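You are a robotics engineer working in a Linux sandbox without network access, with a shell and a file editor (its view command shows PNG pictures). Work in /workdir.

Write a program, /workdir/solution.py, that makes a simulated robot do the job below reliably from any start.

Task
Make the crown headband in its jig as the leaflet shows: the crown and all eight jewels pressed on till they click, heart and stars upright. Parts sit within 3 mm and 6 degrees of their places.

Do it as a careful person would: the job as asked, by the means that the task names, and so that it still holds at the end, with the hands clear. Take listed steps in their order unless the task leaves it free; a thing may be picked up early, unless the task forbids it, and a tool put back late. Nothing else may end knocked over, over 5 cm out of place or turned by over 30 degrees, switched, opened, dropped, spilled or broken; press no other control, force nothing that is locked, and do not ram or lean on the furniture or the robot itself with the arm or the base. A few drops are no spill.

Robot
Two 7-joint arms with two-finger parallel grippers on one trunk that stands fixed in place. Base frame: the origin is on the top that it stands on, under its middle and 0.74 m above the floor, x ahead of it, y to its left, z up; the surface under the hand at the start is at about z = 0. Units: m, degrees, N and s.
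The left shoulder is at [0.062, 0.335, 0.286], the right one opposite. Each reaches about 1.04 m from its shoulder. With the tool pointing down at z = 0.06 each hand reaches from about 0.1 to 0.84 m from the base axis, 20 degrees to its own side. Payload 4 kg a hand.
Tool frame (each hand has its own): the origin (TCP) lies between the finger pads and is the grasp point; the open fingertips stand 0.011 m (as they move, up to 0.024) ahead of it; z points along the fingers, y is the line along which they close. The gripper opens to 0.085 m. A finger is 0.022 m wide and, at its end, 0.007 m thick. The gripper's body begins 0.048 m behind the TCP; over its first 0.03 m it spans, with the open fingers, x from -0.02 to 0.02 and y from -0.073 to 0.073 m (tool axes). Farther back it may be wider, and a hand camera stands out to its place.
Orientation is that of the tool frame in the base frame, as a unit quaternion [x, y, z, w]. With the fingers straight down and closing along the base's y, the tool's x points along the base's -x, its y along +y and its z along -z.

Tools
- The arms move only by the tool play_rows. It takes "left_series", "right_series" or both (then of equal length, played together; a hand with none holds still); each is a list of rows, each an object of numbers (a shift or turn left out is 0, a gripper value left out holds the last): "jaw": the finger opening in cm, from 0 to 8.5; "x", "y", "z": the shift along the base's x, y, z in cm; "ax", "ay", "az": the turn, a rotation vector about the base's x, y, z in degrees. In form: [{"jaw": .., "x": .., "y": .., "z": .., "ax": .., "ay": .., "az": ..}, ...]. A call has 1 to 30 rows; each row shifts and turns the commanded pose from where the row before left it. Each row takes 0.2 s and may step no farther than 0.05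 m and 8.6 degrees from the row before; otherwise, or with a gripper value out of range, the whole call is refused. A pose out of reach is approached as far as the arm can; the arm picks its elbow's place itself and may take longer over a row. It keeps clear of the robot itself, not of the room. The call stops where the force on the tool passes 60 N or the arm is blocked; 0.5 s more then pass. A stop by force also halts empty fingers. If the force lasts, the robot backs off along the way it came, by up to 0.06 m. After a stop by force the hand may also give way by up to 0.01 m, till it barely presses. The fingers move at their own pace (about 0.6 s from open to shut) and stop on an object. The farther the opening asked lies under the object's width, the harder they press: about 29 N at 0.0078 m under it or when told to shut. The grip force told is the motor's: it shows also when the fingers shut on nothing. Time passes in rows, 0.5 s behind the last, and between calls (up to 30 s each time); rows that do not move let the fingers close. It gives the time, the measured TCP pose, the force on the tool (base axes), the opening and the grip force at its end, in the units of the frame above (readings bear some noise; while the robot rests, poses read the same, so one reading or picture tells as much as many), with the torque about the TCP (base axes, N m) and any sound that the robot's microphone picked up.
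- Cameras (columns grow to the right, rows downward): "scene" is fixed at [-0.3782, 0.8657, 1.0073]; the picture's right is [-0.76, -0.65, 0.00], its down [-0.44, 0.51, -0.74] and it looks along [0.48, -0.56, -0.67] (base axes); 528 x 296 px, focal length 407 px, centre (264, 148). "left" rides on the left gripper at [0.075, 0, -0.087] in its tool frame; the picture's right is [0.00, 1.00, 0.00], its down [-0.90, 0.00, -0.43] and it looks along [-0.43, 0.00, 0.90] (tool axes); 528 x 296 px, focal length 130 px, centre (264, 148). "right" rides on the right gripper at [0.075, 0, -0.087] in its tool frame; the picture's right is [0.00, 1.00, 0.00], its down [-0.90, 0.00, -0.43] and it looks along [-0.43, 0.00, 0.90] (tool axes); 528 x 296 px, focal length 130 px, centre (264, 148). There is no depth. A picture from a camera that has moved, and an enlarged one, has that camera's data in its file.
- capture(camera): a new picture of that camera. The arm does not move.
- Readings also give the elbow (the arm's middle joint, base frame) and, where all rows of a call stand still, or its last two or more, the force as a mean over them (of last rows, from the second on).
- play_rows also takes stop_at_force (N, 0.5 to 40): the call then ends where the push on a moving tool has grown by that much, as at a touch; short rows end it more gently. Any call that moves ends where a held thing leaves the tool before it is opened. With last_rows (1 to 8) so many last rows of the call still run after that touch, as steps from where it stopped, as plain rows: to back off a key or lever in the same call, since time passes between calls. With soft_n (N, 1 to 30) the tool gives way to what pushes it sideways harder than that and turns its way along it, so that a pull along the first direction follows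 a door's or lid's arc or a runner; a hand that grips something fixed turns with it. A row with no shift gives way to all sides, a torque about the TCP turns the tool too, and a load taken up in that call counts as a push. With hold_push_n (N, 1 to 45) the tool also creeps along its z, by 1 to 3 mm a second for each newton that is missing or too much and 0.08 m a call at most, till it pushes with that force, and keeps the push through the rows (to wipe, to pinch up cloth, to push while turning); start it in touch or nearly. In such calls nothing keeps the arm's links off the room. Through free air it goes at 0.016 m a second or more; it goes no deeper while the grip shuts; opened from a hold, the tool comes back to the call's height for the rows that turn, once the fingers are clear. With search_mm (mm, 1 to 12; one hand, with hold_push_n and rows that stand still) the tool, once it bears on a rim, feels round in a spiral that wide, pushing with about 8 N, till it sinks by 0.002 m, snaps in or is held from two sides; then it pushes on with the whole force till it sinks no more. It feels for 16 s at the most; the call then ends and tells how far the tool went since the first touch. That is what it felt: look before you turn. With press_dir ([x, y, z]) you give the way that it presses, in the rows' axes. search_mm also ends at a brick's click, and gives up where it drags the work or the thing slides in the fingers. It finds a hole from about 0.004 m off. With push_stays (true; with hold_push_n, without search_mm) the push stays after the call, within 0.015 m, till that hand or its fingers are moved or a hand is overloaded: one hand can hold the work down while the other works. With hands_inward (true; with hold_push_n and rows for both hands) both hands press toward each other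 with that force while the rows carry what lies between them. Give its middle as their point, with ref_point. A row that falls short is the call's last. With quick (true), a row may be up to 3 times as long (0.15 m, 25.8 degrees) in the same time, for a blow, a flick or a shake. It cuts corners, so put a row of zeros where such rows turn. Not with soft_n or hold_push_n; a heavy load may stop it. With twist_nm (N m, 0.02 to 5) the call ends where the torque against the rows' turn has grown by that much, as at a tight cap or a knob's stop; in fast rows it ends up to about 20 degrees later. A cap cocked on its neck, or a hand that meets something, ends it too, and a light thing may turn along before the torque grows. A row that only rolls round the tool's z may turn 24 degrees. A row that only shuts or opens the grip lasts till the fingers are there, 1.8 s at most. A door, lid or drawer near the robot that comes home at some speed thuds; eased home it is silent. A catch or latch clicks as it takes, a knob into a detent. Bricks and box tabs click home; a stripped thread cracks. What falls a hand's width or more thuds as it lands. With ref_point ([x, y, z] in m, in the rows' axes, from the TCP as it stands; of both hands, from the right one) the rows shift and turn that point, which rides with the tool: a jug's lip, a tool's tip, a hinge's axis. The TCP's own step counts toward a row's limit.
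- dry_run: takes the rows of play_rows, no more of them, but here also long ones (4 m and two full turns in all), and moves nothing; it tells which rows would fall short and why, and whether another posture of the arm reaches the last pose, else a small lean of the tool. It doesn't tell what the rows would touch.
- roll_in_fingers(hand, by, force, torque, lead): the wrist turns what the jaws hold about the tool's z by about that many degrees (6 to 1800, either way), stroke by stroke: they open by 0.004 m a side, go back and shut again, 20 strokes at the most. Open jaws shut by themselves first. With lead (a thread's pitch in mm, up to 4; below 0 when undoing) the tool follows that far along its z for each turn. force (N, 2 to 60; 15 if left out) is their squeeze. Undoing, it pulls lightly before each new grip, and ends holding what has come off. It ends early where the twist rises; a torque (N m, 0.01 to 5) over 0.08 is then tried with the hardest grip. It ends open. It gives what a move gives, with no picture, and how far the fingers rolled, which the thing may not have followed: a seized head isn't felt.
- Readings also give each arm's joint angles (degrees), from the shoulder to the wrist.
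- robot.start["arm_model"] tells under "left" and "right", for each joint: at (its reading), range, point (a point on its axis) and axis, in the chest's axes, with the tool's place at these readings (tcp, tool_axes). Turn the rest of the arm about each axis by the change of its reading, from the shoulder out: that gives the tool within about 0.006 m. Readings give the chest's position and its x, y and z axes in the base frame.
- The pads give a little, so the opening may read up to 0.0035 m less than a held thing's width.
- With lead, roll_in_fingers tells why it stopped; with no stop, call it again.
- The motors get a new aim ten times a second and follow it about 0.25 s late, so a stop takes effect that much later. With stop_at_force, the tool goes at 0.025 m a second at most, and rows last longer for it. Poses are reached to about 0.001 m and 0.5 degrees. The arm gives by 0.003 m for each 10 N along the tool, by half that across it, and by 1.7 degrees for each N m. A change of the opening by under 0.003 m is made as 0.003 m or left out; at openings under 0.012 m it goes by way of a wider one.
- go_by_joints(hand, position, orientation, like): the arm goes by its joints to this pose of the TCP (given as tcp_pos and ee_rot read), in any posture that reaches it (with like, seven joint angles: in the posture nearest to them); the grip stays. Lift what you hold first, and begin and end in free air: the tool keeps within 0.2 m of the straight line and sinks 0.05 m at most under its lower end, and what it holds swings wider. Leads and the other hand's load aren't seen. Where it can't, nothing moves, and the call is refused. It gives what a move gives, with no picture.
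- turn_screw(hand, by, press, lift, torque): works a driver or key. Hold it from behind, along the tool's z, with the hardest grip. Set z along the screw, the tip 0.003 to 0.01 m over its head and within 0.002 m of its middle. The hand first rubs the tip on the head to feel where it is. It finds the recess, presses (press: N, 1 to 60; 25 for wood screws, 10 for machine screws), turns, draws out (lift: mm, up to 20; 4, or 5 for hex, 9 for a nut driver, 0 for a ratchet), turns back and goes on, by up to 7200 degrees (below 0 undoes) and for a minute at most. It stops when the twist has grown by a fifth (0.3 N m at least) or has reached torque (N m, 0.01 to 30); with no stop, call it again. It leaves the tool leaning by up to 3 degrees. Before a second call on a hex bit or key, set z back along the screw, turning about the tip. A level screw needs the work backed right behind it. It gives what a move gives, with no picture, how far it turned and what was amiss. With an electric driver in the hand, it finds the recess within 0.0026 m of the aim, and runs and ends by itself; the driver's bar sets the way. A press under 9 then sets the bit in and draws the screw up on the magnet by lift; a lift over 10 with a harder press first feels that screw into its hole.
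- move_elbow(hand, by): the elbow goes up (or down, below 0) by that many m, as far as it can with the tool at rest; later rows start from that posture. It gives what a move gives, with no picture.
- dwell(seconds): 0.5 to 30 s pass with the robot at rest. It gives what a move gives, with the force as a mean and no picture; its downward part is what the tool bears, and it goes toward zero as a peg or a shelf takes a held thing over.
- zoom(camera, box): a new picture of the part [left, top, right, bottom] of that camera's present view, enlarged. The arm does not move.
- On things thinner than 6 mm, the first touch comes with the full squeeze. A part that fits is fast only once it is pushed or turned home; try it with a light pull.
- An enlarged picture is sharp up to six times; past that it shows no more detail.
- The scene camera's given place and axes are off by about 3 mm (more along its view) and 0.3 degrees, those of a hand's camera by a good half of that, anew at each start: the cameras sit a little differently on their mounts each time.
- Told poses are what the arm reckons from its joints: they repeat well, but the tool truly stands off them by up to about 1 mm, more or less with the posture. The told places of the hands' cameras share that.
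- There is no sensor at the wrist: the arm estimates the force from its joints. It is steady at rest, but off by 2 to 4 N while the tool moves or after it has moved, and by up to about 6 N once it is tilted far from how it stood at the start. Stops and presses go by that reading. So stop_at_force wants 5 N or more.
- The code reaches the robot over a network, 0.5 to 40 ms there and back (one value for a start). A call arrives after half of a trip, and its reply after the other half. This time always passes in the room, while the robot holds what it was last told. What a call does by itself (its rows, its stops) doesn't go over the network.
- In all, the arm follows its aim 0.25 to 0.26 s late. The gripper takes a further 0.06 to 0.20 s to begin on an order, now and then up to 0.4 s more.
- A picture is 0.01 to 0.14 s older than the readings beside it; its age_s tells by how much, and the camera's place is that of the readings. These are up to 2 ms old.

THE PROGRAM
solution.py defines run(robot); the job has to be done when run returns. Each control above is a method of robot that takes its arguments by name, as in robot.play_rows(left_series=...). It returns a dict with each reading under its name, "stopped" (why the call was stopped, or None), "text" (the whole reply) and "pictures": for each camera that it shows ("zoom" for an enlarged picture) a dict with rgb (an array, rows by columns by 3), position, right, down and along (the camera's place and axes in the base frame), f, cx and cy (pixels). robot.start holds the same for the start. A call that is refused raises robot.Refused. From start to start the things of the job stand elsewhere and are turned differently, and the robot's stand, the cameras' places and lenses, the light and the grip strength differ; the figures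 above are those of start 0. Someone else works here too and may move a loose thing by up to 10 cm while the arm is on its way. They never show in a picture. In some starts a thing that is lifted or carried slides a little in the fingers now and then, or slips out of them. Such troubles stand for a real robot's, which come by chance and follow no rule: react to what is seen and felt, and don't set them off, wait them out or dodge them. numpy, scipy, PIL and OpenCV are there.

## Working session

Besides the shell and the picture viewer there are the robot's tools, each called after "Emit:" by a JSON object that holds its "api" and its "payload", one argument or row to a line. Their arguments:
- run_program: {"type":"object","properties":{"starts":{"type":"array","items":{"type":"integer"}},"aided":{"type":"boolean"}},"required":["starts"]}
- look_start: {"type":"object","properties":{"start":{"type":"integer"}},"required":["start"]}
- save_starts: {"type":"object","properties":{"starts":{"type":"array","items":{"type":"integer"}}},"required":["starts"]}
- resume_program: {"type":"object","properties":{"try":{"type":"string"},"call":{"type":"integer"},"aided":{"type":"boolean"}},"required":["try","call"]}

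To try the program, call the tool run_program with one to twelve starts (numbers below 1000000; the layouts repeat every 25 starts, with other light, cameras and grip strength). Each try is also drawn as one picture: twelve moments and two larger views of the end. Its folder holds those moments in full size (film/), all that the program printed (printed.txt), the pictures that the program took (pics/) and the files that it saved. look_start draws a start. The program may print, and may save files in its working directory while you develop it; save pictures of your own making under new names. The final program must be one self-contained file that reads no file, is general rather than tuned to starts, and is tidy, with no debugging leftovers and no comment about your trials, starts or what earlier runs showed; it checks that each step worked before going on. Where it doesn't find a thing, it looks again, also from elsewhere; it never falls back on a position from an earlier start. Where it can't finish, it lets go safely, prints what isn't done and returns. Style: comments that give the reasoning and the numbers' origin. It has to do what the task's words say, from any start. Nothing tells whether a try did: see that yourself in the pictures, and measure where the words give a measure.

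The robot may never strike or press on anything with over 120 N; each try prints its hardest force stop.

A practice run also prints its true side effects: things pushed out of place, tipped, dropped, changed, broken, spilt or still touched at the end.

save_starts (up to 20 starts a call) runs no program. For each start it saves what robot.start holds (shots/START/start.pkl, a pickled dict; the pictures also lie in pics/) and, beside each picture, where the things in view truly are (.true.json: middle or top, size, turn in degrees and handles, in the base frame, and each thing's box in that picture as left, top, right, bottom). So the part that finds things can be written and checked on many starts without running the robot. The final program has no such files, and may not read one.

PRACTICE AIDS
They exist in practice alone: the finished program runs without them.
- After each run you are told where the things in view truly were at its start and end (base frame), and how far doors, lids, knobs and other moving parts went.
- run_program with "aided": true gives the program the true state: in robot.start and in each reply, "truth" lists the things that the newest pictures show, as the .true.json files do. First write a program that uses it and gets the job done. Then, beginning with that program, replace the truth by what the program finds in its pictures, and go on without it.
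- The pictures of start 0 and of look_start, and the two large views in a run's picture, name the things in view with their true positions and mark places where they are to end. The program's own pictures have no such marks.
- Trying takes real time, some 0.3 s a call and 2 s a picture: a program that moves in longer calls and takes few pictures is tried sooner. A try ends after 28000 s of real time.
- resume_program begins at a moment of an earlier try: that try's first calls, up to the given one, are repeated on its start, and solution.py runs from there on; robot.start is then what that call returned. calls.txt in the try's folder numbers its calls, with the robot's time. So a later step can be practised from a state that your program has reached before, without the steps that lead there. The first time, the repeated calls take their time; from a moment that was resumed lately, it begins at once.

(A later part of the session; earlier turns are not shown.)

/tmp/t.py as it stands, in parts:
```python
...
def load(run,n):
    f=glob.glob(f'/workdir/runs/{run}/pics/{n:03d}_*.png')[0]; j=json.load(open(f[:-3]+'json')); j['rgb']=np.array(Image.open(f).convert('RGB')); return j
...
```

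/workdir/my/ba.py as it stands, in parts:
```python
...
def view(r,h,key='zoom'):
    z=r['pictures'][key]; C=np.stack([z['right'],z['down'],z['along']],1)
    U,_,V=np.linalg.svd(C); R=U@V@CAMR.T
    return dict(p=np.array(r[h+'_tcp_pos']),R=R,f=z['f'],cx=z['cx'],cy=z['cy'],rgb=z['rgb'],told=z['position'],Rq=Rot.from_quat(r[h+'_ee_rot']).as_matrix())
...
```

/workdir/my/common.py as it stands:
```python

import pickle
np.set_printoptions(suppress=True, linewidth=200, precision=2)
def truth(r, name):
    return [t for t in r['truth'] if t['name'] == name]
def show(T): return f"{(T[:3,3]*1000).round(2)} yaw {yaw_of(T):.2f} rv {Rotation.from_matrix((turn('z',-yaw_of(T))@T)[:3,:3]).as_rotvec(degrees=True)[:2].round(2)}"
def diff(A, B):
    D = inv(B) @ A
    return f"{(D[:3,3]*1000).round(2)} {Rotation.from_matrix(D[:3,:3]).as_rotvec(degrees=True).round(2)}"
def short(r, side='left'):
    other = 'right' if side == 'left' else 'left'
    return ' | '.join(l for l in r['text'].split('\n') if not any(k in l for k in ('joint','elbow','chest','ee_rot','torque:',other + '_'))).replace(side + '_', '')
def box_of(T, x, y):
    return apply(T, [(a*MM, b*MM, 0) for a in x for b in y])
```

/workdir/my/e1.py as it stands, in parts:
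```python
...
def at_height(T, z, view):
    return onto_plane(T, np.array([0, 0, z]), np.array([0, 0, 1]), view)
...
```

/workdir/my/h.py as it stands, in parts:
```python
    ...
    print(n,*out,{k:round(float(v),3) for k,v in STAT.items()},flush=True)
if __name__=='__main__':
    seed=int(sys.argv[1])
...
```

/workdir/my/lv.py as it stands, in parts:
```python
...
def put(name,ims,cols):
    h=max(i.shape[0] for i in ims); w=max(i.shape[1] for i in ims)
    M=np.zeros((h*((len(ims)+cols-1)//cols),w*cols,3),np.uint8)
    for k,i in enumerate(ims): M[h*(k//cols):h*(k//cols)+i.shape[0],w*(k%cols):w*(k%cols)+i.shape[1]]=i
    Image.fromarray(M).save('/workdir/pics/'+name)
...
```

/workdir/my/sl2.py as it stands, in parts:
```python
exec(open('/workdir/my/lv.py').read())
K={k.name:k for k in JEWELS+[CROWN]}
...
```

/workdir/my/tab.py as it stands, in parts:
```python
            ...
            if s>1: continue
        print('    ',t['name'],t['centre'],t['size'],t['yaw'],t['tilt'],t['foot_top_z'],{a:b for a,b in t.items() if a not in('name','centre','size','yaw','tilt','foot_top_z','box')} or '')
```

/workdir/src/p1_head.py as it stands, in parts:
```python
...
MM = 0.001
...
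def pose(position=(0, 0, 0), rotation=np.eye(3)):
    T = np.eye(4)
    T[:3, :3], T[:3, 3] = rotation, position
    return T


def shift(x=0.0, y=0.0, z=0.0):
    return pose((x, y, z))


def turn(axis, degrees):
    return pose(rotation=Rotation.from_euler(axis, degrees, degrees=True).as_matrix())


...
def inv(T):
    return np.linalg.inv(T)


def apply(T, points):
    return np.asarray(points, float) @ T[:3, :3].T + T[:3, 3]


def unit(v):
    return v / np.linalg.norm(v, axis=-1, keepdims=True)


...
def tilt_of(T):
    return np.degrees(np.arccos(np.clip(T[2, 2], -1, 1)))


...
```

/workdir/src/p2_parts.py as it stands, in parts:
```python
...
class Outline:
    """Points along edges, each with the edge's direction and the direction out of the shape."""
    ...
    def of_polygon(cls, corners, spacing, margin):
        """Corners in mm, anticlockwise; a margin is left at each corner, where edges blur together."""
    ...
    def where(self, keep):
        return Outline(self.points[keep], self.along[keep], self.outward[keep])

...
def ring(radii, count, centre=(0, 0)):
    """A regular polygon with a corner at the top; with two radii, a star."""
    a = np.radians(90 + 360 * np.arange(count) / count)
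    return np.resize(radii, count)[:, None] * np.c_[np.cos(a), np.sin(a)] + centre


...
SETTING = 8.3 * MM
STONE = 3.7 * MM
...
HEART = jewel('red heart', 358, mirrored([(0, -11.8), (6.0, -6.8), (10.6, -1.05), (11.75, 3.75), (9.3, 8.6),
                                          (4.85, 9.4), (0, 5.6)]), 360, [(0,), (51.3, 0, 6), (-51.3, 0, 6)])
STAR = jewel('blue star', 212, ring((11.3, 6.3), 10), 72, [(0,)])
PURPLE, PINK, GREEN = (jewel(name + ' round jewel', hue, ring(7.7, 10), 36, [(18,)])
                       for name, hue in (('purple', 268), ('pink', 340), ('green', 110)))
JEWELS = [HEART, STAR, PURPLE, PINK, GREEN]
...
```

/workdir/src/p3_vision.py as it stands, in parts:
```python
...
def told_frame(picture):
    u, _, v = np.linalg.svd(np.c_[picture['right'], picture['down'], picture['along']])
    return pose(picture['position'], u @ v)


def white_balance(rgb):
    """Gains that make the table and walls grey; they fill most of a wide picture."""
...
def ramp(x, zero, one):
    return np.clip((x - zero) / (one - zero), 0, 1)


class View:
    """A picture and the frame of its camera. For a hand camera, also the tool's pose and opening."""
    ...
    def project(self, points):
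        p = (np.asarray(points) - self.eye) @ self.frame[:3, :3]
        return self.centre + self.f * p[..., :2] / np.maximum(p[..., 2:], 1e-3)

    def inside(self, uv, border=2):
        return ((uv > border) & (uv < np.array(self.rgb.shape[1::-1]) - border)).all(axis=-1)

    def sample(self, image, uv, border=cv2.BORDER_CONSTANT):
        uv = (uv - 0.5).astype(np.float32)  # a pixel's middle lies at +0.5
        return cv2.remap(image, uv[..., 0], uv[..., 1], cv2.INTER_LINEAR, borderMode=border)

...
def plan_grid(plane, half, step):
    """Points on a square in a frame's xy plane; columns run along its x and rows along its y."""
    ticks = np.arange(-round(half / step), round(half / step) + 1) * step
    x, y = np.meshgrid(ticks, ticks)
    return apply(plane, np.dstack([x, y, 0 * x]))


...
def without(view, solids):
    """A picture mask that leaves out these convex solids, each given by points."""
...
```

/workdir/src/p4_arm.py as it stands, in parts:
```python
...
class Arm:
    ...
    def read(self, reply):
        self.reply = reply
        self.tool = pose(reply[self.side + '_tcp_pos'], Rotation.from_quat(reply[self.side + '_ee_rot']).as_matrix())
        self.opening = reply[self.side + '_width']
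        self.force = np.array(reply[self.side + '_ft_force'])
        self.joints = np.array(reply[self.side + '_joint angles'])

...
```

Emit:
{"api": "run_program", "payload": {
  "starts": [1,2,9,14,17,121],
  "aided": true
}}

```text
start 1: the program ran to its end; ended at 355 s after 324 calls; force stops 0; side effects: crown star on the floor; picture: runs/025_start1/film.png
truly, at the start (base frame, m): gold crown middle [0.161, -0.157, 0.008], turned 65.0 degrees; red heart jewel middle [0.414, -0.499, 0.01], turned -49.0 degrees; blue star jewel middle [0.449, -0.435, 0.01], turned -60.0 degrees; blue star jewel middle [0.382, -0.56, 0.01], turned -94.0 degrees; green round jewel middle [0.352, -0.464, 0.01], turned -74.0 degrees; pink round jewel middle [0.428, -0.546, 0.01], turned -65.0 degrees; purple round jewel middle [0.462, -0.484, 0.01], turned -74.0 degrees; pink round jewel middle [0.366, -0.512, 0.01], turned -54.0 degrees; green round jewel middle [0.476, -0.532, 0.01], turned -74.0 degrees; leaflet middle [0.544, -0.16, 0.133], turned -57.0 degrees; jewel tray middle [0.414, -0.498, 0.005], turned -74.0 degrees; pink headband middle [0.246, -0.32, 0.016], turned -45.0 degrees
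truly, at the end (base frame, m): gold crown middle [0.301, -0.264, 0.023], turned -45.0 degrees; red heart jewel middle [0.373, -0.479, 0.01], turned -73.0 degrees; blue star jewel middle [0.49, -0.285, 0.006], turned -54.0 degrees; green round jewel middle [0.37, -0.389, 0.006], turned 117.0 degrees; pink round jewel middle [0.319, -0.324, 0.018], turned 126.0 degrees; purple round jewel middle [0.428, -0.428, 0.01], turned -82.0 degrees; green round jewel middle [0.353, -0.471, 0.01], turned -104.0 degrees; jewel tray middle [0.415, -0.498, 0.005], turned -74.0 degrees; pink headband middle [0.245, -0.32, 0.016], turned -45.0 degrees; leaflet middle [0.544, -0.16, 0.133], turned -57.0 degrees
Trouble: something is in the way of the hand at the crown

start 2: the program ran to its end; ended at 367 s after 311 calls; force stops 0; side effects: none; picture: runs/025_start2/film.png
truly, at the start (base frame, m): gold crown middle [0.13, 0.114, 0.016], turned -22.0 degrees; red heart jewel middle [0.223, -0.292, 0.01], turned -61.0 degrees; blue star jewel middle [0.271, -0.238, 0.01], turned -72.0 degrees; blue star jewel middle [0.179, -0.346, 0.01], turned -106.0 degrees; green round jewel middle [0.171, -0.246, 0.01], turned -86.0 degrees; pink round jewel middle [0.228, -0.342, 0.01], turned -77.0 degrees; purple round jewel middle [0.274, -0.288, 0.01], turned -86.0 degrees; pink round jewel middle [0.174, -0.295, 0.01], turned -66.0 degrees; green round jewel middle [0.278, -0.338, 0.01], turned -86.0 degrees; leaflet middle [0.487, -0.086, 0.133], turned -94.0 degrees; pink headband middle [0.148, -0.1, 0.016], turned -90.0 degrees; jewel tray middle [0.224, -0.292, 0.005], turned -86.0 degrees
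truly, at the end (base frame, m): gold crown middle [0.226, -0.1, 0.023], turned -90.0 degrees; red heart jewel middle [0.12, -0.219, 0.006], turned 141.0 degrees; blue star jewel middle [0.209, -0.23, 0.01], turned -163.0 degrees; blue star jewel middle [0.226, -0.088, 0.033], turned -101.0 degrees; green round jewel middle [0.17, -0.246, 0.01], turned -86.0 degrees; pink round jewel middle [0.228, -0.342, 0.01], turned -77.0 degrees; purple round jewel middle [0.351, -0.319, 0.006], turned 120.0 degrees; pink round jewel middle [0.113, -0.246, 0.007], turned -8.0 degrees; green round jewel middle [0.372, -0.316, 0.007], turned 95.0 degrees; jewel tray middle [0.224, -0.292, 0.005], turned -85.0 degrees; leaflet middle [0.487, -0.086, 0.133], turned -94.0 degrees; pink headband middle [0.148, -0.1, 0.016], turned -90.0 degrees
red heart it found no way there; nothing moved
pink round jewel it found no way there; nothing moved
pink round jewel it found no way there; nothing moved
green round jewel something is in the way of the hand at the green round jewel

start 9: the program ran to its end; ended at 392 s after 319 calls; force stops 0; side effects: none; picture: runs/025_start9/film.png
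truly, at the start (base frame, m): gold crown middle [0.113, -0.138, 0.019], turned 122.0 degrees; red heart jewel middle [0.364, -0.524, 0.01], turned 7.0 degrees; blue star jewel middle [0.332, -0.459, 0.01], turned -4.0 degrees; blue star jewel middle [0.397, -0.585, 0.01], turned -38.0 degrees; green round jewel middle [0.301, -0.555, 0.01], turned -18.0 degrees; pink round jewel middle [0.412, -0.538, 0.01], turned -9.0 degrees; purple round jewel middle [0.38, -0.475, 0.01], turned -18.0 degrees; pink round jewel middle [0.349, -0.571, 0.01], turned 2.0 degrees; green round jewel middle [0.427, -0.491, 0.01], turned -18.0 degrees; leaflet middle [0.356, -0.063, 0.133], turned -40.0 degrees; jewel tray middle [0.364, -0.523, 0.005], turned -18.0 degrees; pink headband middle [0.246, -0.32, 0.016], turned -45.0 degrees
truly, at the end (base frame, m): gold crown middle [0.302, -0.265, 0.023], turned -45.0 degrees; red heart jewel middle [0.276, -0.351, 0.024], turned 129.0 degrees; blue star jewel middle [0.362, -0.409, 0.006], turned 158.0 degrees; blue star jewel middle [0.397, -0.585, 0.01], turned -38.0 degrees; green round jewel middle [0.429, -0.514, 0.011], turned -119.0 degrees; pink round jewel middle [0.276, -0.257, 0.035], turned 148.0 degrees; purple round jewel middle [0.394, -0.4, 0.006], turned 15.0 degrees; pink round jewel middle [0.349, -0.571, 0.01], turned 1.0 degrees; green round jewel middle [0.386, -0.421, 0.006], turned 84.0 degrees; jewel tray middle [0.364, -0.523, 0.005], turned -18.0 degrees; pink headband middle [0.246, -0.321, 0.016], turned -45.0 degrees; leaflet middle [0.356, -0.063, 0.133], turned -40.0 degrees
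blue star the right arm does not reach there
pink round jewel the right arm does not reach there

start 14: the program ran to its end; ended at 372 s after 338 calls; force stops 0; side effects: none; picture: runs/025_start14/film.png
truly, at the start (base frame, m): gold crown middle [0.07, -0.114, 0.017], turned -129.0 degrees; red heart jewel middle [0.456, -0.506, 0.01], turned -41.0 degrees; blue star jewel middle [0.483, -0.439, 0.01], turned -52.0 degrees; blue star jewel middle [0.432, -0.571, 0.01], turned -86.0 degrees; green round jewel middle [0.39, -0.48, 0.01], turned -66.0 degrees; pink round jewel middle [0.476, -0.551, 0.01], turned -57.0 degrees; purple round jewel middle [0.502, -0.485, 0.01], turned -66.0 degrees; pink round jewel middle [0.41, -0.525, 0.01], turned -46.0 degrees; green round jewel middle [0.522, -0.531, 0.01], turned -66.0 degrees; leaflet middle [0.501, -0.163, 0.133], turned -39.0 degrees; jewel tray middle [0.456, -0.505, 0.005], turned -66.0 degrees
truly, at the end (base frame, m): gold crown middle [0.301, -0.264, 0.023], turned -45.0 degrees; red heart jewel middle [0.382, -0.403, 0.006], turned -62.0 degrees; blue star jewel middle [0.489, -0.326, 0.006], turned -49.0 degrees; blue star jewel middle [0.191, -0.433, 0.006], turned 52.0 degrees; green round jewel middle [0.342, -0.383, 0.007], turned -154.0 degrees; purple round jewel middle [0.367, -0.389, 0.007], turned 102.0 degrees; pink round jewel middle [0.331, -0.512, 0.006], turned -32.0 degrees; green round jewel middle [0.43, -0.393, 0.007], turned -78.0 degrees; jewel tray middle [0.456, -0.505, 0.005], turned -66.0 degrees; pink headband middle [0.245, -0.32, 0.016], turned -45.0 degrees; leaflet middle [0.501, -0.163, 0.133], turned -39.0 degrees

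start 17: the program ran to its end; ended at 354 s after 327 calls; force stops 0; side effects: none; picture: runs/025_start17/film.png
truly, at the start (base frame, m): gold crown middle [0.196, 0.249, 0.017], turned -125.0 degrees; red heart jewel middle [0.228, -0.286, 0.01], turned -62.0 degrees; blue star jewel middle [0.277, -0.233, 0.01], turned -73.0 degrees; blue star jewel middle [0.183, -0.339, 0.01], turned -107.0 degrees; green round jewel middle [0.177, -0.239, 0.01], turned -87.0 degrees; pink round jewel middle [0.232, -0.336, 0.01], turned -78.0 degrees; purple round jewel middle [0.279, -0.283, 0.01], turned -87.0 degrees; pink round jewel middle [0.179, -0.289, 0.01], turned -67.0 degrees; green round jewel middle [0.282, -0.333, 0.01], turned -87.0 degrees; leaflet middle [0.501, -0.073, 0.133], turned -91.0 degrees; jewel tray middle [0.229, -0.286, 0.005], turned -87.0 degrees; pink headband middle [0.148, 0.0, 0.016], turned -90.0 degrees
truly, at the end (base frame, m): gold crown middle [0.227, 0.0, 0.023], turned -90.0 degrees; red heart jewel middle [0.228, -0.287, 0.01], turned -62.0 degrees; blue star jewel middle [0.197, -0.131, 0.006], turned -121.0 degrees; blue star jewel middle [0.181, -0.127, 0.006], turned 112.0 degrees; green round jewel middle [0.174, -0.265, 0.01], turned 34.0 degrees; pink round jewel middle [0.232, -0.337, 0.01], turned -78.0 degrees; purple round jewel middle [0.248, -0.167, 0.006], turned -151.0 degrees; pink round jewel middle [0.294, -0.06, 0.006], turned -8.0 degrees; green round jewel middle [0.257, -0.342, 0.01], turned 14.0 degrees; jewel tray middle [0.229, -0.287, 0.005], turned -87.0 degrees; leaflet middle [0.501, -0.073, 0.133], turned -91.0 degrees; pink headband middle [0.148, 0.0, 0.016],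 turned -90.0 degrees
red heart the red heart is no longer where it was seen

start 121: the program ran to its end; ended at 369 s after 311 calls; force stops 0; side effects: none; picture: runs/025_start121/film.png
truly, at the start (base frame, m): gold crown middle [0.132, -0.204, 0.01], turned -152.0 degrees; red heart jewel middle [0.398, -0.53, 0.01], turned -6.0 degrees; blue star jewel middle [0.381, -0.46, 0.01], turned -17.0 degrees; blue star jewel middle [0.417, -0.597, 0.01], turned -51.0 degrees; green round jewel middle [0.33, -0.547, 0.01], turned -31.0 degrees; pink round jewel middle [0.441, -0.555, 0.01], turned -22.0 degrees; purple round jewel middle [0.424, -0.486, 0.01], turned -31.0 degrees; pink round jewel middle [0.373, -0.572, 0.01], turned -11.0 degrees; green round jewel middle [0.467, -0.512, 0.01], turned -31.0 degrees; leaflet middle [0.554, -0.197, 0.133], turned -66.0 degrees; jewel tray middle [0.398, -0.529, 0.005], turned -31.0 degrees; pink headband middle [0.246, -0.32, 0.016], turned -45.0 degrees
truly, at the end (base frame, m): gold crown middle [0.302, -0.265, 0.023], turned -45.0 degrees; red heart jewel middle [0.372, -0.484, 0.01], turned -9.0 degrees; blue star jewel middle [0.387, -0.457, 0.01], turned -16.0 degrees; blue star jewel middle [0.443, -0.406, 0.006], turned 169.0 degrees; green round jewel middle [0.209, -0.295, 0.025], turned 41.0 degrees; pink round jewel middle [0.387, -0.552, 0.01], turned -120.0 degrees; purple round jewel middle [0.344, -0.255, 0.026], turned 30.0 degrees; pink round jewel middle [0.376, -0.571, 0.01], turned -10.0 degrees; green round jewel middle [0.472, -0.509, 0.01], turned -30.0 degrees; pink headband middle [0.246, -0.32, 0.016], turned -45.0 degrees; jewel tray middle [0.405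, -0.526, 0.005], turned -30.0 degrees; leaflet middle [0.554, -0.197, 0.133], turned -66.0 degrees
blue star the blue star has moved
pink round jewel something is in the way of the hand at the pink round jewel
```

```bash
cd /workdir && grep -n -B6 -A2 "TROUB" runs/025_start17/log.txt | cut -c1-150 | head -30; cat > my/d1.py <<'EOF'
exec(open('/workdir/my/lv.py').read())
D=[]
for d in sorted(glob.glob('/workdir/runs/025*')):
    for r in pickle.load(open(d+'/drops.pkl','rb')):
        t=min(r['truth'],key=lambda t:np.linalg.norm(np.array(t['centre'])-r['p'])); r['t']=t; r['run']=d.split('start')[1]; D.append(r)
if __name__=='__main__' and len(sys.argv)>1 and sys.argv[1]=='show':
    ims=[]
    for i,r in enumerate(D):
        t=r['t']; print(i,r['run'],r['kind'][:5],t['centre'],'tilt',t['tilt'],t['foot_top_z'],'moved %.0f'%(np.linalg.norm(r['p'][:2]-r['at'][:2,3])*1000),len(r['views']))
        if len(r['views'])>2 and t['tilt']>5:
            im=r['views'][2]['rgb'][28:268,144:384].copy(); cv2.putText(im,f"{i} t{t['tilt']}",(3,15),0,.5,(255,255,0)); ims.append(im)
    put('a.png',ims,5)
EOF
python3 my/d1.py show
```

```text
24-    PRESS True [0.5 0.8 0.3]
25-  placed t=62.8
26-   fit#8 measure_crown crown n=2 q=0.82 d=[-0.82  0.17  0.48] [-0.01 -0.07 -0.01] | [224.9  -0.5  27.7] yaw -90.3 tilt 0.1
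27-== red heart t=66.3 [ 94.8 -69.3  12.3] yaw 180.0 tilt 0.0
28-  plan right across 0 tool [ 98.5 -68.1  30.9] yaw -0.0 tilt 9.0 spin 0 gap [20, 57]
29-   match 0.25 [ 88.5 -39.9  12.3] yaw 138.0 tilt 0.0
30: TROUBLE pick Trouble('the red heart is no longer where it was seen') t=72.4
31-  let go
32-== blue star t=74.5 [ 180.8 -341.3   12.3] yaw 36.0 tilt 0.0
0 1 red h [0.373, -0.476, 0.01] tilt 180 [0.004, 0.016] moved 36 6
1 1 blue  [0.49, -0.285, 0.006] tilt 180 [0.0, 0.012] moved 134 3
2 1 blue  [0.433, 0.009, -0.73] tilt 90 [-0.743, -0.717] moved 557 0
3 1 purpl [0.428, -0.428, 0.01] tilt 0 [0.004, 0.016] moved 11 6
4 1 pink  [0.312, -0.126, 0.006] tilt 0 [0.0, 0.012] moved 87 6
5 1 pink  [0.319, -0.324, 0.018] tilt 180 [0.012, 0.024] moved 81 0
6 1 green [0.37, -0.389, 0.006] tilt 180 [0.0, 0.012] moved 45 6
7 1 green [0.353, -0.471, 0.01] tilt 180 [0.004, 0.016] moved 87 6
8 121 red h [0.365, -0.487, 0.01] tilt 0 [0.004, 0.016] moved 21 6
9 121 blue  [0.443, -0.406, 0.006] tilt 180 [0.0, 0.012] moved 157 6
10 121 purpl [0.344, -0.255, 0.026] tilt 0 [0.02, 0.032] moved 25 6
11 121 pink  [0.384, -0.554, 0.011] tilt 141 [0.0, 0.022] moved 68 6
12 121 green [0.2, -0.286, 0.026] tilt 0 [0.02, 0.032] moved 104 0
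13 121 green [0.209, -0.295, 0.025] tilt 90 [0.016, 0.035] moved 19 6
14 14 red h [0.383, -0.402, 0.006] tilt 0 [0.0, 0.012] moved 50 6
15 14 blue  [0.191, -0.433, 0.006] tilt 180 [0.0, 0.012] moved 138 0
16 14 blue  [0.489, -0.326, 0.006] tilt 180 [0.0, 0.012] moved 99 6
17 14 purpl [0.369, -0.389, 0.007] tilt 90 [-0.003, 0.018] moved 47 6
18 14 pink  [0.331, -0.512, 0.006] tilt 0 [0.0, 0.012] moved 109 6
19 14 pink  [0.487, -0.74, 0.007] tilt 90 [-0.003, 0.018] moved 202 6
20 14 green [0.342, -0.383, 0.007] tilt 90 [0.0, 0.015] moved 15 6
21 14 green [0.43, -0.393, 0.007] tilt 90 [-0.002, 0.017] moved 13 6
22 17 blue  [0.185, -0.126, 0.006] tilt 180 [0.0, 0.012] moved 29 6
23 17 blue  [0.197, -0.131, 0.006] tilt 180 [0.0, 0.012] moved 65 6
24 17 purpl [0.321, -0.11, 0.006] tilt 180 [0.0, 0.012] moved 80 6
25 17 pink  [0.168, -0.011, 0.024] tilt 0 [0.018, 0.03] moved 64 6
26 17 pink  [0.294, -0.06, 0.006] tilt 180 [0.0, 0.012] moved 91 6
27 17 green [0.174, -0.265, 0.01] tilt 0 [0.004, 0.016] moved 52 6
28 17 green [0.257, -0.342, 0.01] tilt 180 [0.004, 0.016] moved 85 6
29 2 red h [0.124, -0.22, 0.011] tilt 24 [-0.001, 0.023] moved 120 3
30 2 blue  [0.226, -0.088, 0.033] tilt 0 [0.027, 0.039] moved 25 6
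31 2 blue  [0.209, -0.231, 0.01] tilt 180 [0.004, 0.016] moved 60 6
32 2 purpl [0.353, -0.317, 0.006] tilt 0 [0.0, 0.012] moved 116 0
33 2 pink  [0.113, -0.246, 0.007] tilt 141 [-0.004, 0.018] moved 105 0
34 2 green [0.17, -0.246, 0.01] tilt 0 [0.004, 0.016] moved 75 6
35 9 red h [0.276, -0.351, 0.024] tilt 0 [0.018, 0.03] moved 52 0
36 9 blue  [0.362, -0.409, 0.006] tilt 0 [0.0, 0.012] moved 35 6
37 9 purpl [0.395, -0.405, 0.006] tilt 180 [0.0, 0.012] moved 35 6
38 9 pink  [0.276, -0.257, 0.035] tilt 90 [0.025, 0.045] moved 13 0
39 9 green [0.429, -0.514, 0.011] tilt 141 [0.0, 0.022] moved 133 6
40 9 green [0.386, -0.421, 0.006] tilt 0 [0.0, 0.012] moved 30 6
```

View /workdir/pics/a.png

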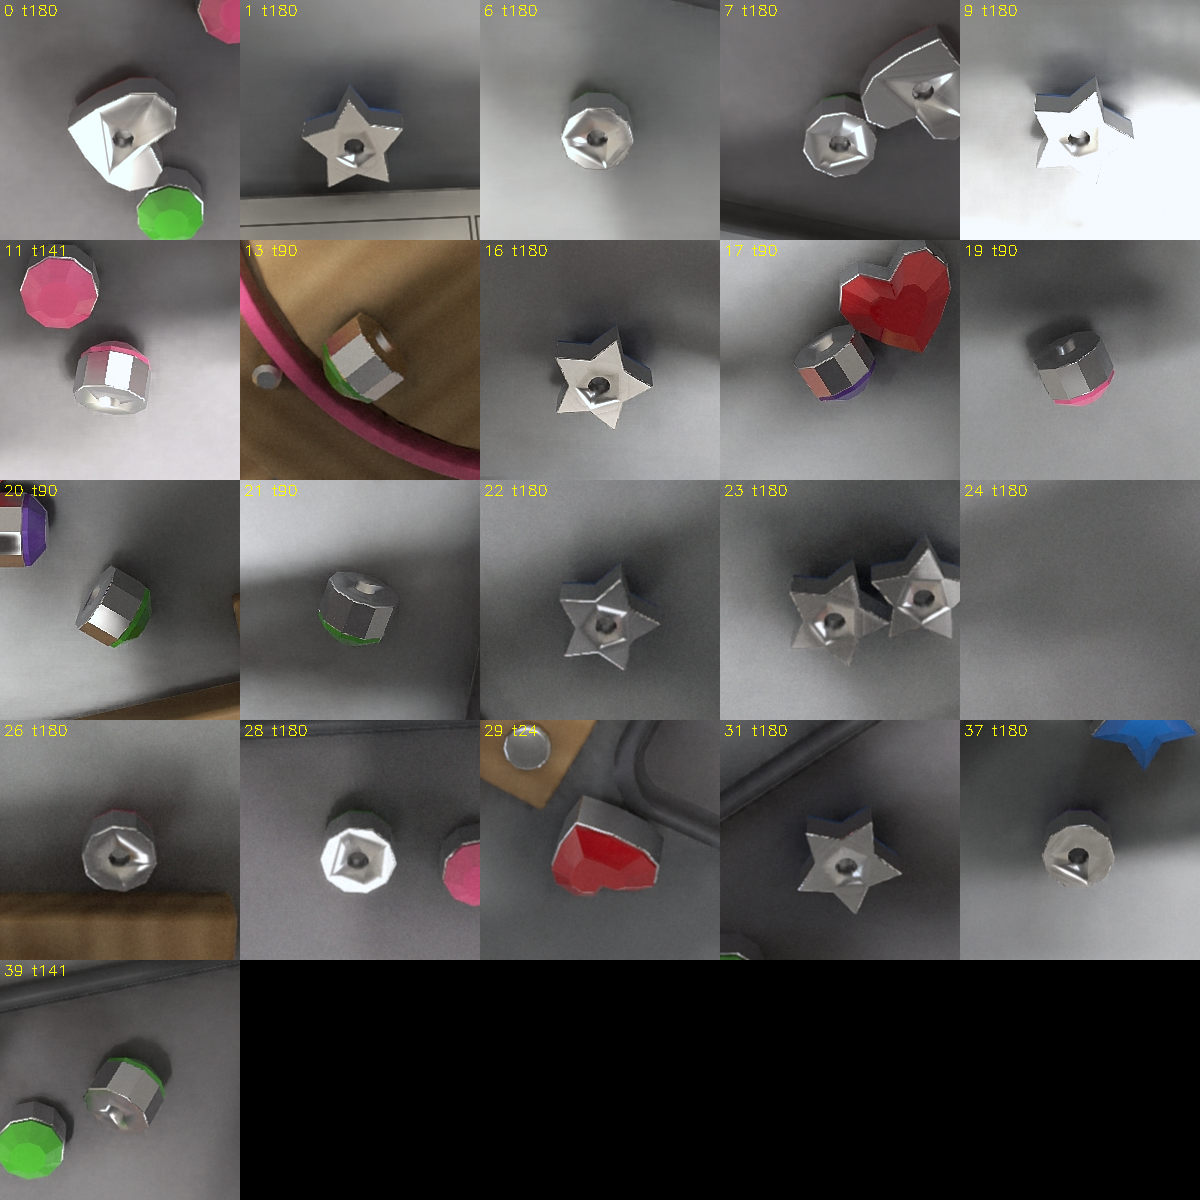

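```bash
cd /workdir && cat > my/fall.py <<'EOF'
# prototype of the fallen-jewel matcher
class Solid:
    """A jewel's edges in space. Each point lies between two faces, and shows where either of them does."""
    def __init__(self, corners, symmetry, rolls):
        rim = Outline.of_polygon(corners, 1.0, 0.3)
        base = Outline(rim.points - (0, 0, SETTING), rim.along, rim.outward)
        socket = Outline.of_polygon(ring(2.0, 12), 1, 0)
        socket = Outline(socket.points - (0, 0, SETTING), socket.along, -socket.outward)
        sides = Outline.of_polygon(corners, 99, 0)
        heights = np.linspace(-SETTING + MM, -MM, 5)
        n = len(heights)
        posts = Outline([(*c * MM, z) for c in corners for z in heights], [(0, 0, 1)] * (n * len(corners)), np.repeat(sides.outward, n, axis=0))
        down = lambda o: np.tile([0, 0, -1.0], (len(o.points), 1))
        self.edges = rim + base + socket + posts
        self.faces = np.stack([np.r_[rim.outward, base.outward, down(socket), posts.outward],
                               np.r_[unit(rim.outward + (0, 0, 1.2)), down(base), down(socket), np.repeat(np.roll(sides.outward, 1, axis=0), n, axis=0)]])
        self.setting = np.array([[(*c * MM, z) for c in corners] for z in (-SETTING, 0)])
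        self.stone = np.array([[(*c * MM * s, z) for c in corners] for s, z in ((0.95, 0), (0.5, STONE))])
        self.rests = [turn('z', a) @ turn('x', 180) for a in range(0, symmetry, 6)]
        self.rests += [turn('z', a) @ turn('x', tilt) @ turn('z', roll) for tilt, roll in rolls for a in range(0, 360, 10)]
        self.rests += [turn('z', a) for a in range(0, symmetry, 6)]
        pts = np.r_[self.setting.reshape(-1, 3), self.stone.reshape(-1, 3)]
        self.rests = [shift(z=-apply(R, pts)[:, 2].min()) @ shift(*-apply(R, (0, 0, -SETTING / 2))[:2]) @ R for R in self.rests]
    def shows(self, toward_eye):
        return (self.faces @ toward_eye).max(axis=0) > 0.1

for k in JEWELS:
    k.solid = Solid(k.polygons[0], k.symmetry, [(90, r) for r in (51.3, -51.3, 116.8, -116.8, 180)] if k is HEART else [(90, 0)] if k is STAR else [(90, 18), (141, 18)])

def fill(shape, layers):
    mask = np.zeros(shape, np.uint8)
    a, b = np.round(layers * 16).astype(np.int32)
    for poly in [a, b] + [np.array([a[i - 1], a[i], b[i], b[i - 1]]) for i in range(len(a))]:
        cv2.fillPoly(mask, [poly], 1, shift=4)
    return mask > 0

EPS, BLUR, WC, WS = 3.0, 0.9, 0.25, 0.5
def match_fallen(view, kind, spot, spread, ignored=(), dbg=None):
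    """spot: a point on the ground. Returns list of (score, pose)"""
    step, reach, solid = 0.4 * MM, 40, kind.solid
    middle = spot + (0, 0, 7 * MM)
    back = unit(view.eye - middle); right = unit(np.cross(view.frame[:3, 1], -back))
    plane = pose(middle, np.c_[right, np.cross(-back, right), -back])
    uv = view.project(plan_grid(plane, spread + reach * step, step))
    keep = view.sample(without(view, ignored), uv)
    patch = view.sample(view.rgb, uv, cv2.BORDER_REPLICATE)
    gx, gy = (ndimage.gaussian_filter(patch, (0.8, 0.8, 0), order=o) for o in ((0, 1, 0), (1, 0, 0)))
    g = gx + 1j * gy
    field = keep * (g * g).mean(axis=2) / ((np.abs(g) ** 2).mean(axis=2) + EPS ** 2)
    field = [cv2.GaussianBlur(f.astype(np.float32), (0, 0), BLUR) for f in (field.real, field.imag)]
    colour = view.sample(view.colour(kind.hue).astype(np.float32), uv) * keep
    vivid = view.sample(ramp(view.saturation, 0.25, 0.45).astype(np.float32), uv)
    size, best = (2 * reach + 1,) * 2, []
    far = np.linalg.norm(view.eye - middle)
    for rest in solid.rests:
        T = inv(plane) @ pose(spot) @ rest
        def px(points):
            p = apply(T, points)
            return p[..., :2] * far / (far + p[..., 2:]) / step + reach
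        toward = -T[2, :3]
        edges = solid.edges.where(solid.shows(toward))
        at = px(edges.points); d = (px(edges.points + MM * edges.along) - at) @ (1, 1j)
        kernel = np.zeros(size, complex)
        np.add.at(kernel, tuple(np.round(at[:, ::-1]).astype(int).T), -d * d / np.abs(d).clip(1e-6) / np.abs(d).sum())
        stone, setting = fill(size, px(solid.stone)), fill(size, px(solid.setting))
        if toward[2] > 0: setting &= ~stone
        else: stone &= ~setting
        e = sum(cv2.filter2D(f, -1, k.astype(np.float32)) for f, k in zip(field, (kernel.real, kernel.imag)))
        c = cv2.filter2D(colour, -1, (stone / (stone.sum() + 60)).astype(np.float32))
        s = cv2.filter2D(np.maximum(colour, 0.5 * vivid), -1, (setting / (setting.sum() + 60)).astype(np.float32))
        share = stone.sum() / (stone.sum() + 60)
        score = (e + WC * (c - 0.6 * share) - WS * s)[reach:-reach, reach:-reach]
        row, col = np.unravel_index(score.argmax(), score.shape)
        moved = apply(plane, np.r_[(np.array([col, row]) - len(score) // 2) * step, 0])
        P_ = at_height(pose(moved - middle + spot) @ rest, spot[2] + rest[2, 3], view)
        best.append((float(score[row, col]), P_, e[row + reach, col + reach]))
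    return sorted(best, key=lambda b: -b[0])
EOF
cat > my/d2.py <<'EOF'
exec(open('/workdir/my/d1.py').read().split("if __name__")[0]); exec(open('/workdir/my/fall.py').read())
import time
K={k.name:k for k in JEWELS}; K['red heart']=HEART
def full(d):
    v=View(dict(rgb=d['rgb'],f=d['f'],cx=d['centre'][0],cy=d['centre'][1]),d['frame'],np.ones(3,np.float32),d['tool'],d['opening']); return v
def dr(v,k,T):
    o=k.solid.edges.where(k.solid.shows(unit(apply(inv(T),v.eye)))); im=v.rgb.clip(0,255).astype(np.uint8).copy()
    for p in v.project(apply(T,o.points)): cv2.circle(im,(int(round((p[0]-.5)*16)),int(round((p[1]-.5)*16))),8,(255,255,0),-1,cv2.LINE_AA,4)
    return im
if __name__=='__main__':
  ims=[]
  for i,r in enumerate(D):
    if not r['views'] or i in(24,2): continue
    t=r['t']; k=K[r['kind']]; line=f"{i} {r['kind'][:4]} t{t['tilt']:3d}"
    floor=r['p'][2]-(0.006 if t['tilt'] in(0,180) else 0.0073)
    for j in (1,4):
        if j>=len(r['views']): continue
        v=full(r['views'][j]); t0=time.time()
        B=match_fallen(v,k,np.r_[r['p'][:2],floor if len(sys.argv)>1 else 0.004],0.012)
        s,T,e=B[0]; tl=tilt_of(T); riv=next((b for b in B if np.degrees(np.arccos(np.clip(b[1][:3,2]@T[:3,2],-1,1)))>30))
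        c=apply(T,(0,0,-0.0023))
        line+=f" | {s:.2f} e{e:.2f} t{tl:3.0f}{' ' if abs(tl-t['tilt'])<5 else 'X'} riv {riv[0]:.2f} t{tilt_of(riv[1]):3.0f} err {((c-r['p'])*1000).round(0)}"
        if j==1 and t['tilt']>5: ims.append(cv2.resize(dr(v,k,T)[58:238,174:354],(200,200))); cv2.putText(ims[-1],str(i),(3,15),0,.5,(255,255,0))
    print(line,f'{time.time()-t0:.1f}s')
  put('a.png',ims,6)
EOF
OMP_NUM_THREADS=1 python3 my/d2.py 1
```

```text
0 red  t180 | 0.69 e0.69 t180  riv 0.55 t  0 err [-1. -1.  0.] | 0.64 e0.64 t180  riv 0.51 t  0 err [-1. -1.  0.] 2.0s
1 blue t180 | 0.71 e0.71 t180  riv 0.59 t  0 err [2. 0. 0.] 0.4s
3 purp t  0 | 0.62 e0.57 t  0  riv 0.23 t 90 err [0. 0. 0.] | 0.59 e0.56 t  0  riv 0.19 t141 err [ 0. -1.  0.] 0.6s
4 pink t  0 | 0.64 e0.60 t  0  riv 0.19 t180 err [ 0.  0. -0.] | 0.67 e0.65 t  0  riv 0.21 t180 err [ 0.  1. -0.] 0.6s
6 gree t180 | 0.66 e0.66 t180  riv 0.58 t141 err [0. 0. 0.] | 0.52 e0.52 t180  riv 0.44 t  0 err [0. 0. 0.] 0.6s
7 gree t180 | 0.55 e0.55 t180  riv 0.49 t141 err [-1. -0.  0.] | 0.66 e0.66 t180  riv 0.59 t141 err [-0. -1.  0.] 0.6s
8 red  t  0 | 0.60 e0.63 t  0  riv 0.27 t 90 err [0. 0. 0.] | 0.62 e0.70 t  0  riv 0.37 t180 err [1. 1. 0.] 2.1s
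9 blue t180 | 0.60 e0.60 t180  riv 0.51 t  0 err [ 0. -1.  0.] | 0.49 e0.49 t180  riv 0.37 t  0 err [-0. -1.  0.] 0.4s
10 purp t  0 | 0.50 e0.56 t  0  riv 0.12 t180 err [0. 1. 0.] | 0.68 e0.73 t  0  riv 0.26 t180 err [ 0. -0.  0.] 0.6s
11 pink t141 | 0.46 e0.49 t141  riv 0.31 t  0 err [ 2.  0. -0.] | 0.61 e0.67 t141  riv 0.41 t141 err [ 1.  0. -0.] 0.6s
13 gree t 90 | 0.49 e0.54 t 90  riv 0.44 t 90 err [ 1. -0.  0.] | 0.45 e0.63 t 90  riv 0.44 t 90 err [ 4. -2.  0.] 0.6s
14 red  t  0 | 0.68 e0.72 t  0  riv 0.25 t180 err [0. 1. 0.] | 0.70 e0.69 t  0  riv 0.22 t180 err [1. 1. 0.] 2.0s
16 blue t180 | 0.60 e0.60 t180  riv 0.52 t  0 err [1. 1. 0.] | 0.55 e0.55 t180  riv 0.46 t  0 err [1. 0. 0.] 0.4s
17 purp t 90 | 0.53 e0.51 t 90  riv 0.42 t 90 err [-0.  1.  0.] | 0.64 e0.61 t 90  riv 0.28 t  0 err [0. 1. 0.] 0.6s
18 pink t  0 | 0.67 e0.63 t  0  riv 0.21 t180 err [ 0.  0. -0.] | 0.69 e0.65 t  0  riv 0.21 t180 err [ 0.  0. -0.] 0.6s
19 pink t 90 | 0.50 e0.47 t 90  riv 0.42 t 90 err [ 1. -0.  0.] | 0.62 e0.57 t 90  riv 0.46 t 90 err [0. 0. 0.] 0.6s
20 gree t 90 | 0.60 e0.57 t 90  riv 0.43 t 90 err [0. 1. 0.] | 0.46 e0.41 t 90  riv 0.30 t141 err [-0. -0.  0.] 0.6s
21 gree t 90 | 0.43 e0.39 t 90  riv 0.30 t 90 err [-1. -0.  0.] | 0.54 e0.50 t 90  riv 0.47 t 90 err [-0.  0.  0.] 0.6s
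22 blue t180 | 0.50 e0.50 t180  riv 0.36 t  0 err [-2. -0.  0.] | 0.62 e0.62 t180  riv 0.54 t  0 err [-1. -0.  0.] 0.4s
23 blue t180 | 0.67 e0.67 t180  riv 0.56 t  0 err [ 2. -0.  0.] | 0.56 e0.56 t180  riv 0.40 t  0 err [ 1. -0.  0.] 0.4s
25 pink t  0 | 0.48 e0.55 t  0  riv 0.08 t180 err [-1.  0.  0.] | 0.47 e0.54 t  0  riv 0.09 t 90 err [-0.  1.  0.] 0.6s
26 pink t180 | 0.60 e0.60 t180  riv 0.52 t141 err [-0.  0.  0.] | 0.64 e0.64 t180  riv 0.53 t  0 err [-0.  0.  0.] 0.6s
27 gree t  0 | 0.63 e0.58 t  0  riv 0.19 t 90 err [0. 0. 0.] | 0.63 e0.60 t  0  riv 0.18 t 90 err [0. 0. 0.] 0.6s
28 gree t180 | 0.68 e0.68 t180  riv 0.65 t141 err [0. 0. 0.] | 0.55 e0.55 t180  riv 0.50 t141 err [1. 0. 0.] 0.6s
29 red  t 24 | 0.46 e0.44 t  0X riv 0.26 t 90 err [-3. -2. -1.] 2.2s
30 blue t  0 | 0.57 e0.67 t  0  riv 0.24 t180 err [-1. -0.  0.] | 0.56 e0.65 t  0  riv 0.23 t180 err [-1. -0.  0.] 0.4s
31 blue t180 | 0.55 e0.55 t180  riv 0.41 t  0 err [ 0. -2.  0.] | 0.57 e0.57 t180  riv 0.40 t  0 err [ 0. -1.  0.] 0.4s
34 gree t  0 | 0.58 e0.54 t  0  riv 0.16 t 90 err [-0. -1.  0.] | 0.67 e0.63 t  0  riv 0.18 t180 err [ 0. -0.  0.] 0.6s
36 blue t  0 | 0.56 e0.53 t  0  riv 0.15 t 90 err [ 0.  0. -0.] | 0.61 e0.59 t  0  riv 0.19 t180 err [ 0.  0. -0.] 0.5s
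37 purp t180 | 0.52 e0.52 t180  riv 0.46 t141 err [-1. -0.  0.] | 0.44 e0.44 t180  riv 0.36 t141 err [-1. -0.  0.] 0.6s
39 gree t141 | 0.40 e0.40 t141  riv 0.29 t180 err [-1. -1. -0.] | 0.49 e0.49 t141  riv 0.27 t141 err [-1. -1. -0.] 0.6s
40 gree t  0 | 0.66 e0.63 t  0  riv 0.23 t 90 err [-1. -1. -0.] | 0.69 e0.64 t  0  riv 0.20 t 90 err [-1. -0. -0.] 0.6s
```

View /workdir/pics/a.png

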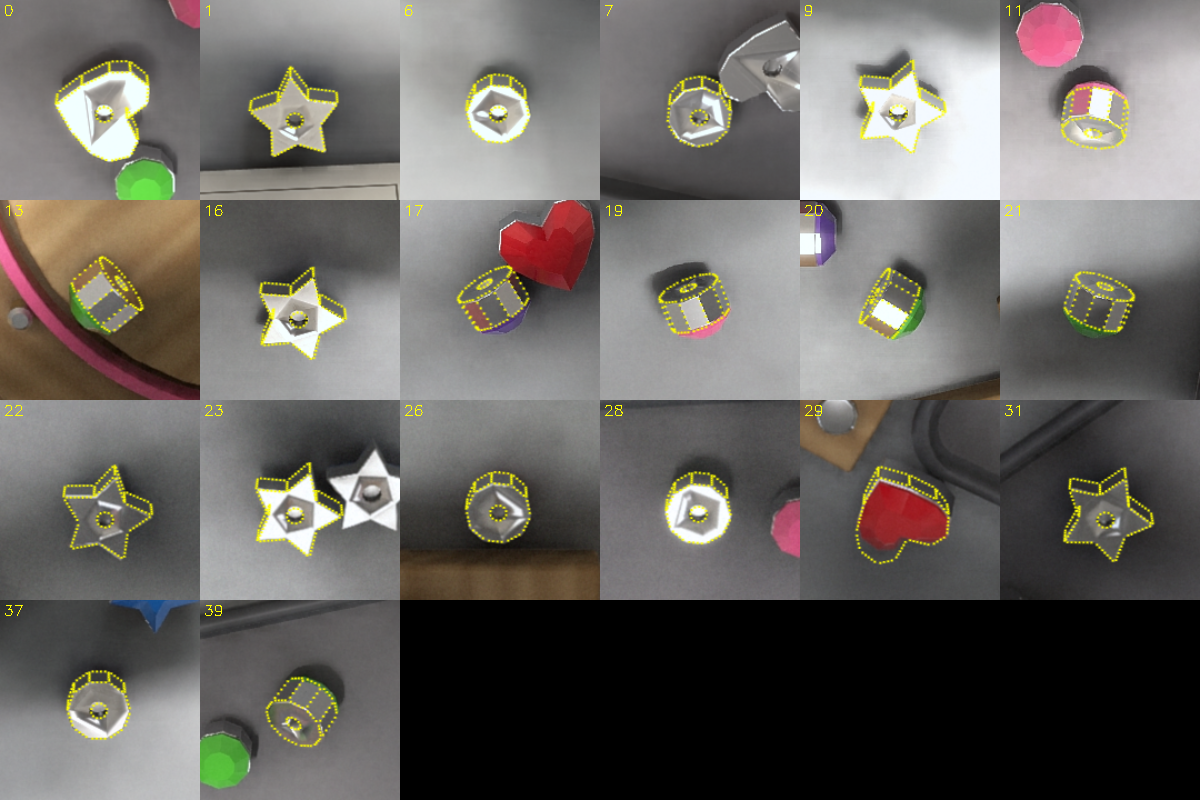

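```bash
cd /workdir && (OMP_NUM_THREADS=1 python3 my/d2.py | grep -v " t  0 |" | cut -c1-130 > /tmp/d2.txt &) ; cat > my/d3.py <<'EOF'
exec(open('/workdir/my/d2.py').read().split("if __name__")[0])
import json
def load(f):
    j=json.load(open(f[:-3]+'json')); j['rgb']=np.array(Image.open(f).convert('RGB'))
    return View(j,told_frame(j),white_balance(j['rgb']) if 0 else np.ones(3,np.float32))
hits=[]
for n in (138,166,171,176,180,185,189,197):
    v=load(f'/workdir/runs/018_start17/pics/{n}_zoom.png')
    for x in np.arange(-0.1,0.7,0.08):
        for y in np.arange(-0.6,0.6,0.08):
            sp=np.array([x,y,0.006])
            if not v.inside(v.project(sp),10): continue
            for k in (STAR,GREEN):
                s,T,e=match_fallen(v,k,sp,0.04)[0]
                if v.inside(v.project(T[:3,3]),12): hits.append((s,n,k,T,v))
hits.sort(key=lambda h:-h[0]); ims=[]
for k in (STAR,GREEN):
  for s,n,_,T,v in [h for h in hits if h[2] is k][:12]:
    u=v.project(T[:3,3]).astype(int); im=cv2.getRectSubPix(v.rgb.clip(0,255).astype(np.uint8),(60,60),(float(u[0]),float(u[1]))); im=cv2.resize(im,(170,170))
    cv2.putText(im,f'{k.name[:2]} {s:.2f} t{tilt_of(T):.0f}',(3,15),0,.5,(255,255,0)); ims.append(im)
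put('b.png',ims,6); print(len(hits))
EOF
time OMP_NUM_THREADS=1 python3 my/d3.py; cat /tmp/d2.txt
```

```text
Traceback (most recent call last):
  File "/workdir/my/d3.py", line 1, in <module>
    exec(open('/workdir/my/d2.py').read().split("if __name__")[0])
    ~~~~^^^^^^^^^^^^^^^^^^^^^^^^^^^^^^^^^^^^^^^^^^^^^^^^^^^^^^^^^^
  File "<string>", line 1
    exec(open('/workdir/my/d1.py').read().split("
                                                ^
SyntaxError: unterminated string literal (detected at line 1)

real	0m0.033s
user	0m0.029s
sys	0m0.004s
```

View /workdir/pics/b.png

```text
The path /workdir/pics/b.png does not exist. Please provide a valid path.
```

```bash
cd /workdir && sed -i '1s/.*/exec(open("\/workdir\/my\/d2.py").read().rsplit("if __name__",1)[0])/' my/d3.py && time OMP_NUM_THREADS=1 python3 my/d3.py; cat /tmp/d2.txt
```

```text
209
0 red  t180 | 0.69 e0.69 t180  riv 0.55 t  0 err [-1. -1.  0.] | 0.64 e0.64 t180  riv 0.51 t  0 err [-1. -1.  0.] 2.0s
1 blue t180 | 0.68 e0.68 t180  riv 0.57 t  0 err [ 0. -1.  4.] 0.4s
6 gree t180 | 0.62 e0.62 t180  riv 0.56 t141 err [ 1. -1.  4.] | 0.51 e0.51 t180  riv 0.43 t  0 err [1. 1. 4.] 0.5s
7 gree t180 | 0.55 e0.55 t180  riv 0.49 t141 err [-1. -0.  0.] | 0.66 e0.66 t180  riv 0.59 t141 err [-0. -1.  0.] 0.6s
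9 blue t180 | 0.54 e0.54 t180  riv 0.48 t  0 err [-0. -2.  4.] | 0.47 e0.47 t180  riv 0.35 t  0 err [ 1. -2.  4.] 0.4s
11 pink t141 | 0.45 e0.49 t141  riv 0.31 t  0 err [ 2.  0. -0.] | 0.62 e0.68 t141  riv 0.41 t141 err [ 1.  0. -0.] 0.6s
13 gree t 90 | 0.47 e0.48 t 90  riv 0.39 t 90 err [ -5.  -1. -14.] | 0.45 e0.52 t 90  riv 0.42 t 90 err [  2.   6. -14.] 0.6s
16 blue t180 | 0.56 e0.56 t180  riv 0.46 t  0 err [ 0. -1.  4.] | 0.53 e0.53 t180  riv 0.45 t  0 err [2. 0. 4.] 0.4s
17 purp t 90 | 0.50 e0.49 t 90  riv 0.39 t 90 err [1. 1. 4.] | 0.61 e0.58 t 90  riv 0.27 t  0 err [-0. -1.  4.] 0.6s
19 pink t 90 | 0.47 e0.42 t 90  riv 0.41 t 90 err [-1. -1.  4.] | 0.57 e0.54 t 90  riv 0.47 t180 err [ 1. -1.  4.] 0.6s
20 gree t 90 | 0.60 e0.57 t 90  riv 0.44 t 90 err [ 1. -1.  4.] | 0.47 e0.42 t 90  riv 0.30 t141 err [2. 0. 4.] 0.6s
21 gree t 90 | 0.43 e0.40 t 90  riv 0.29 t141 err [1. 1. 4.] | 0.53 e0.50 t 90  riv 0.45 t 90 err [ 0. -1.  4.] 0.6s
22 blue t180 | 0.47 e0.47 t180  riv 0.34 t  0 err [-0. -1.  4.] | 0.60 e0.60 t180  riv 0.50 t  0 err [-2. -1.  4.] 0.4s
23 blue t180 | 0.66 e0.66 t180  riv 0.54 t  0 err [ 1. -2.  4.] | 0.54 e0.54 t180  riv 0.41 t  0 err [ 2. -1.  4.] 0.4s
26 pink t180 | 0.61 e0.61 t180  riv 0.54 t141 err [1. 0. 4.] | 0.62 e0.62 t180  riv 0.52 t  0 err [-0. -1.  4.] 0.6s
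28 gree t180 | 0.68 e0.68 t180  riv 0.65 t141 err [0. 0. 0.] | 0.55 e0.55 t180  riv 0.50 t141 err [1. 0. 0.] 0.6s
29 red  t 24 | 0.47 e0.44 t  0X riv 0.26 t 90 err [-3. -2. -1.] 2.0s
31 blue t180 | 0.55 e0.55 t180  riv 0.41 t  0 err [ 0. -2.  0.] | 0.57 e0.57 t180  riv 0.40 t  0 err [ 0. -1.  0.] 0.4s
37 purp t180 | 0.48 e0.48 t180  riv 0.44 t141 err [-2. -1.  4.] | 0.45 e0.45 t180  riv 0.36 t141 err [-1.  1.  4.] 0.6s
39 gree t141 | 0.41 e0.41 t141  riv 0.29 t141 err [-1. -1. -0.] | 0.48 e0.48 t141  riv 0.26 t141 err [-1. -1. -0.] 0.6s
real	3m44.440s
user	3m43.143s
sys	0m0.847s
```

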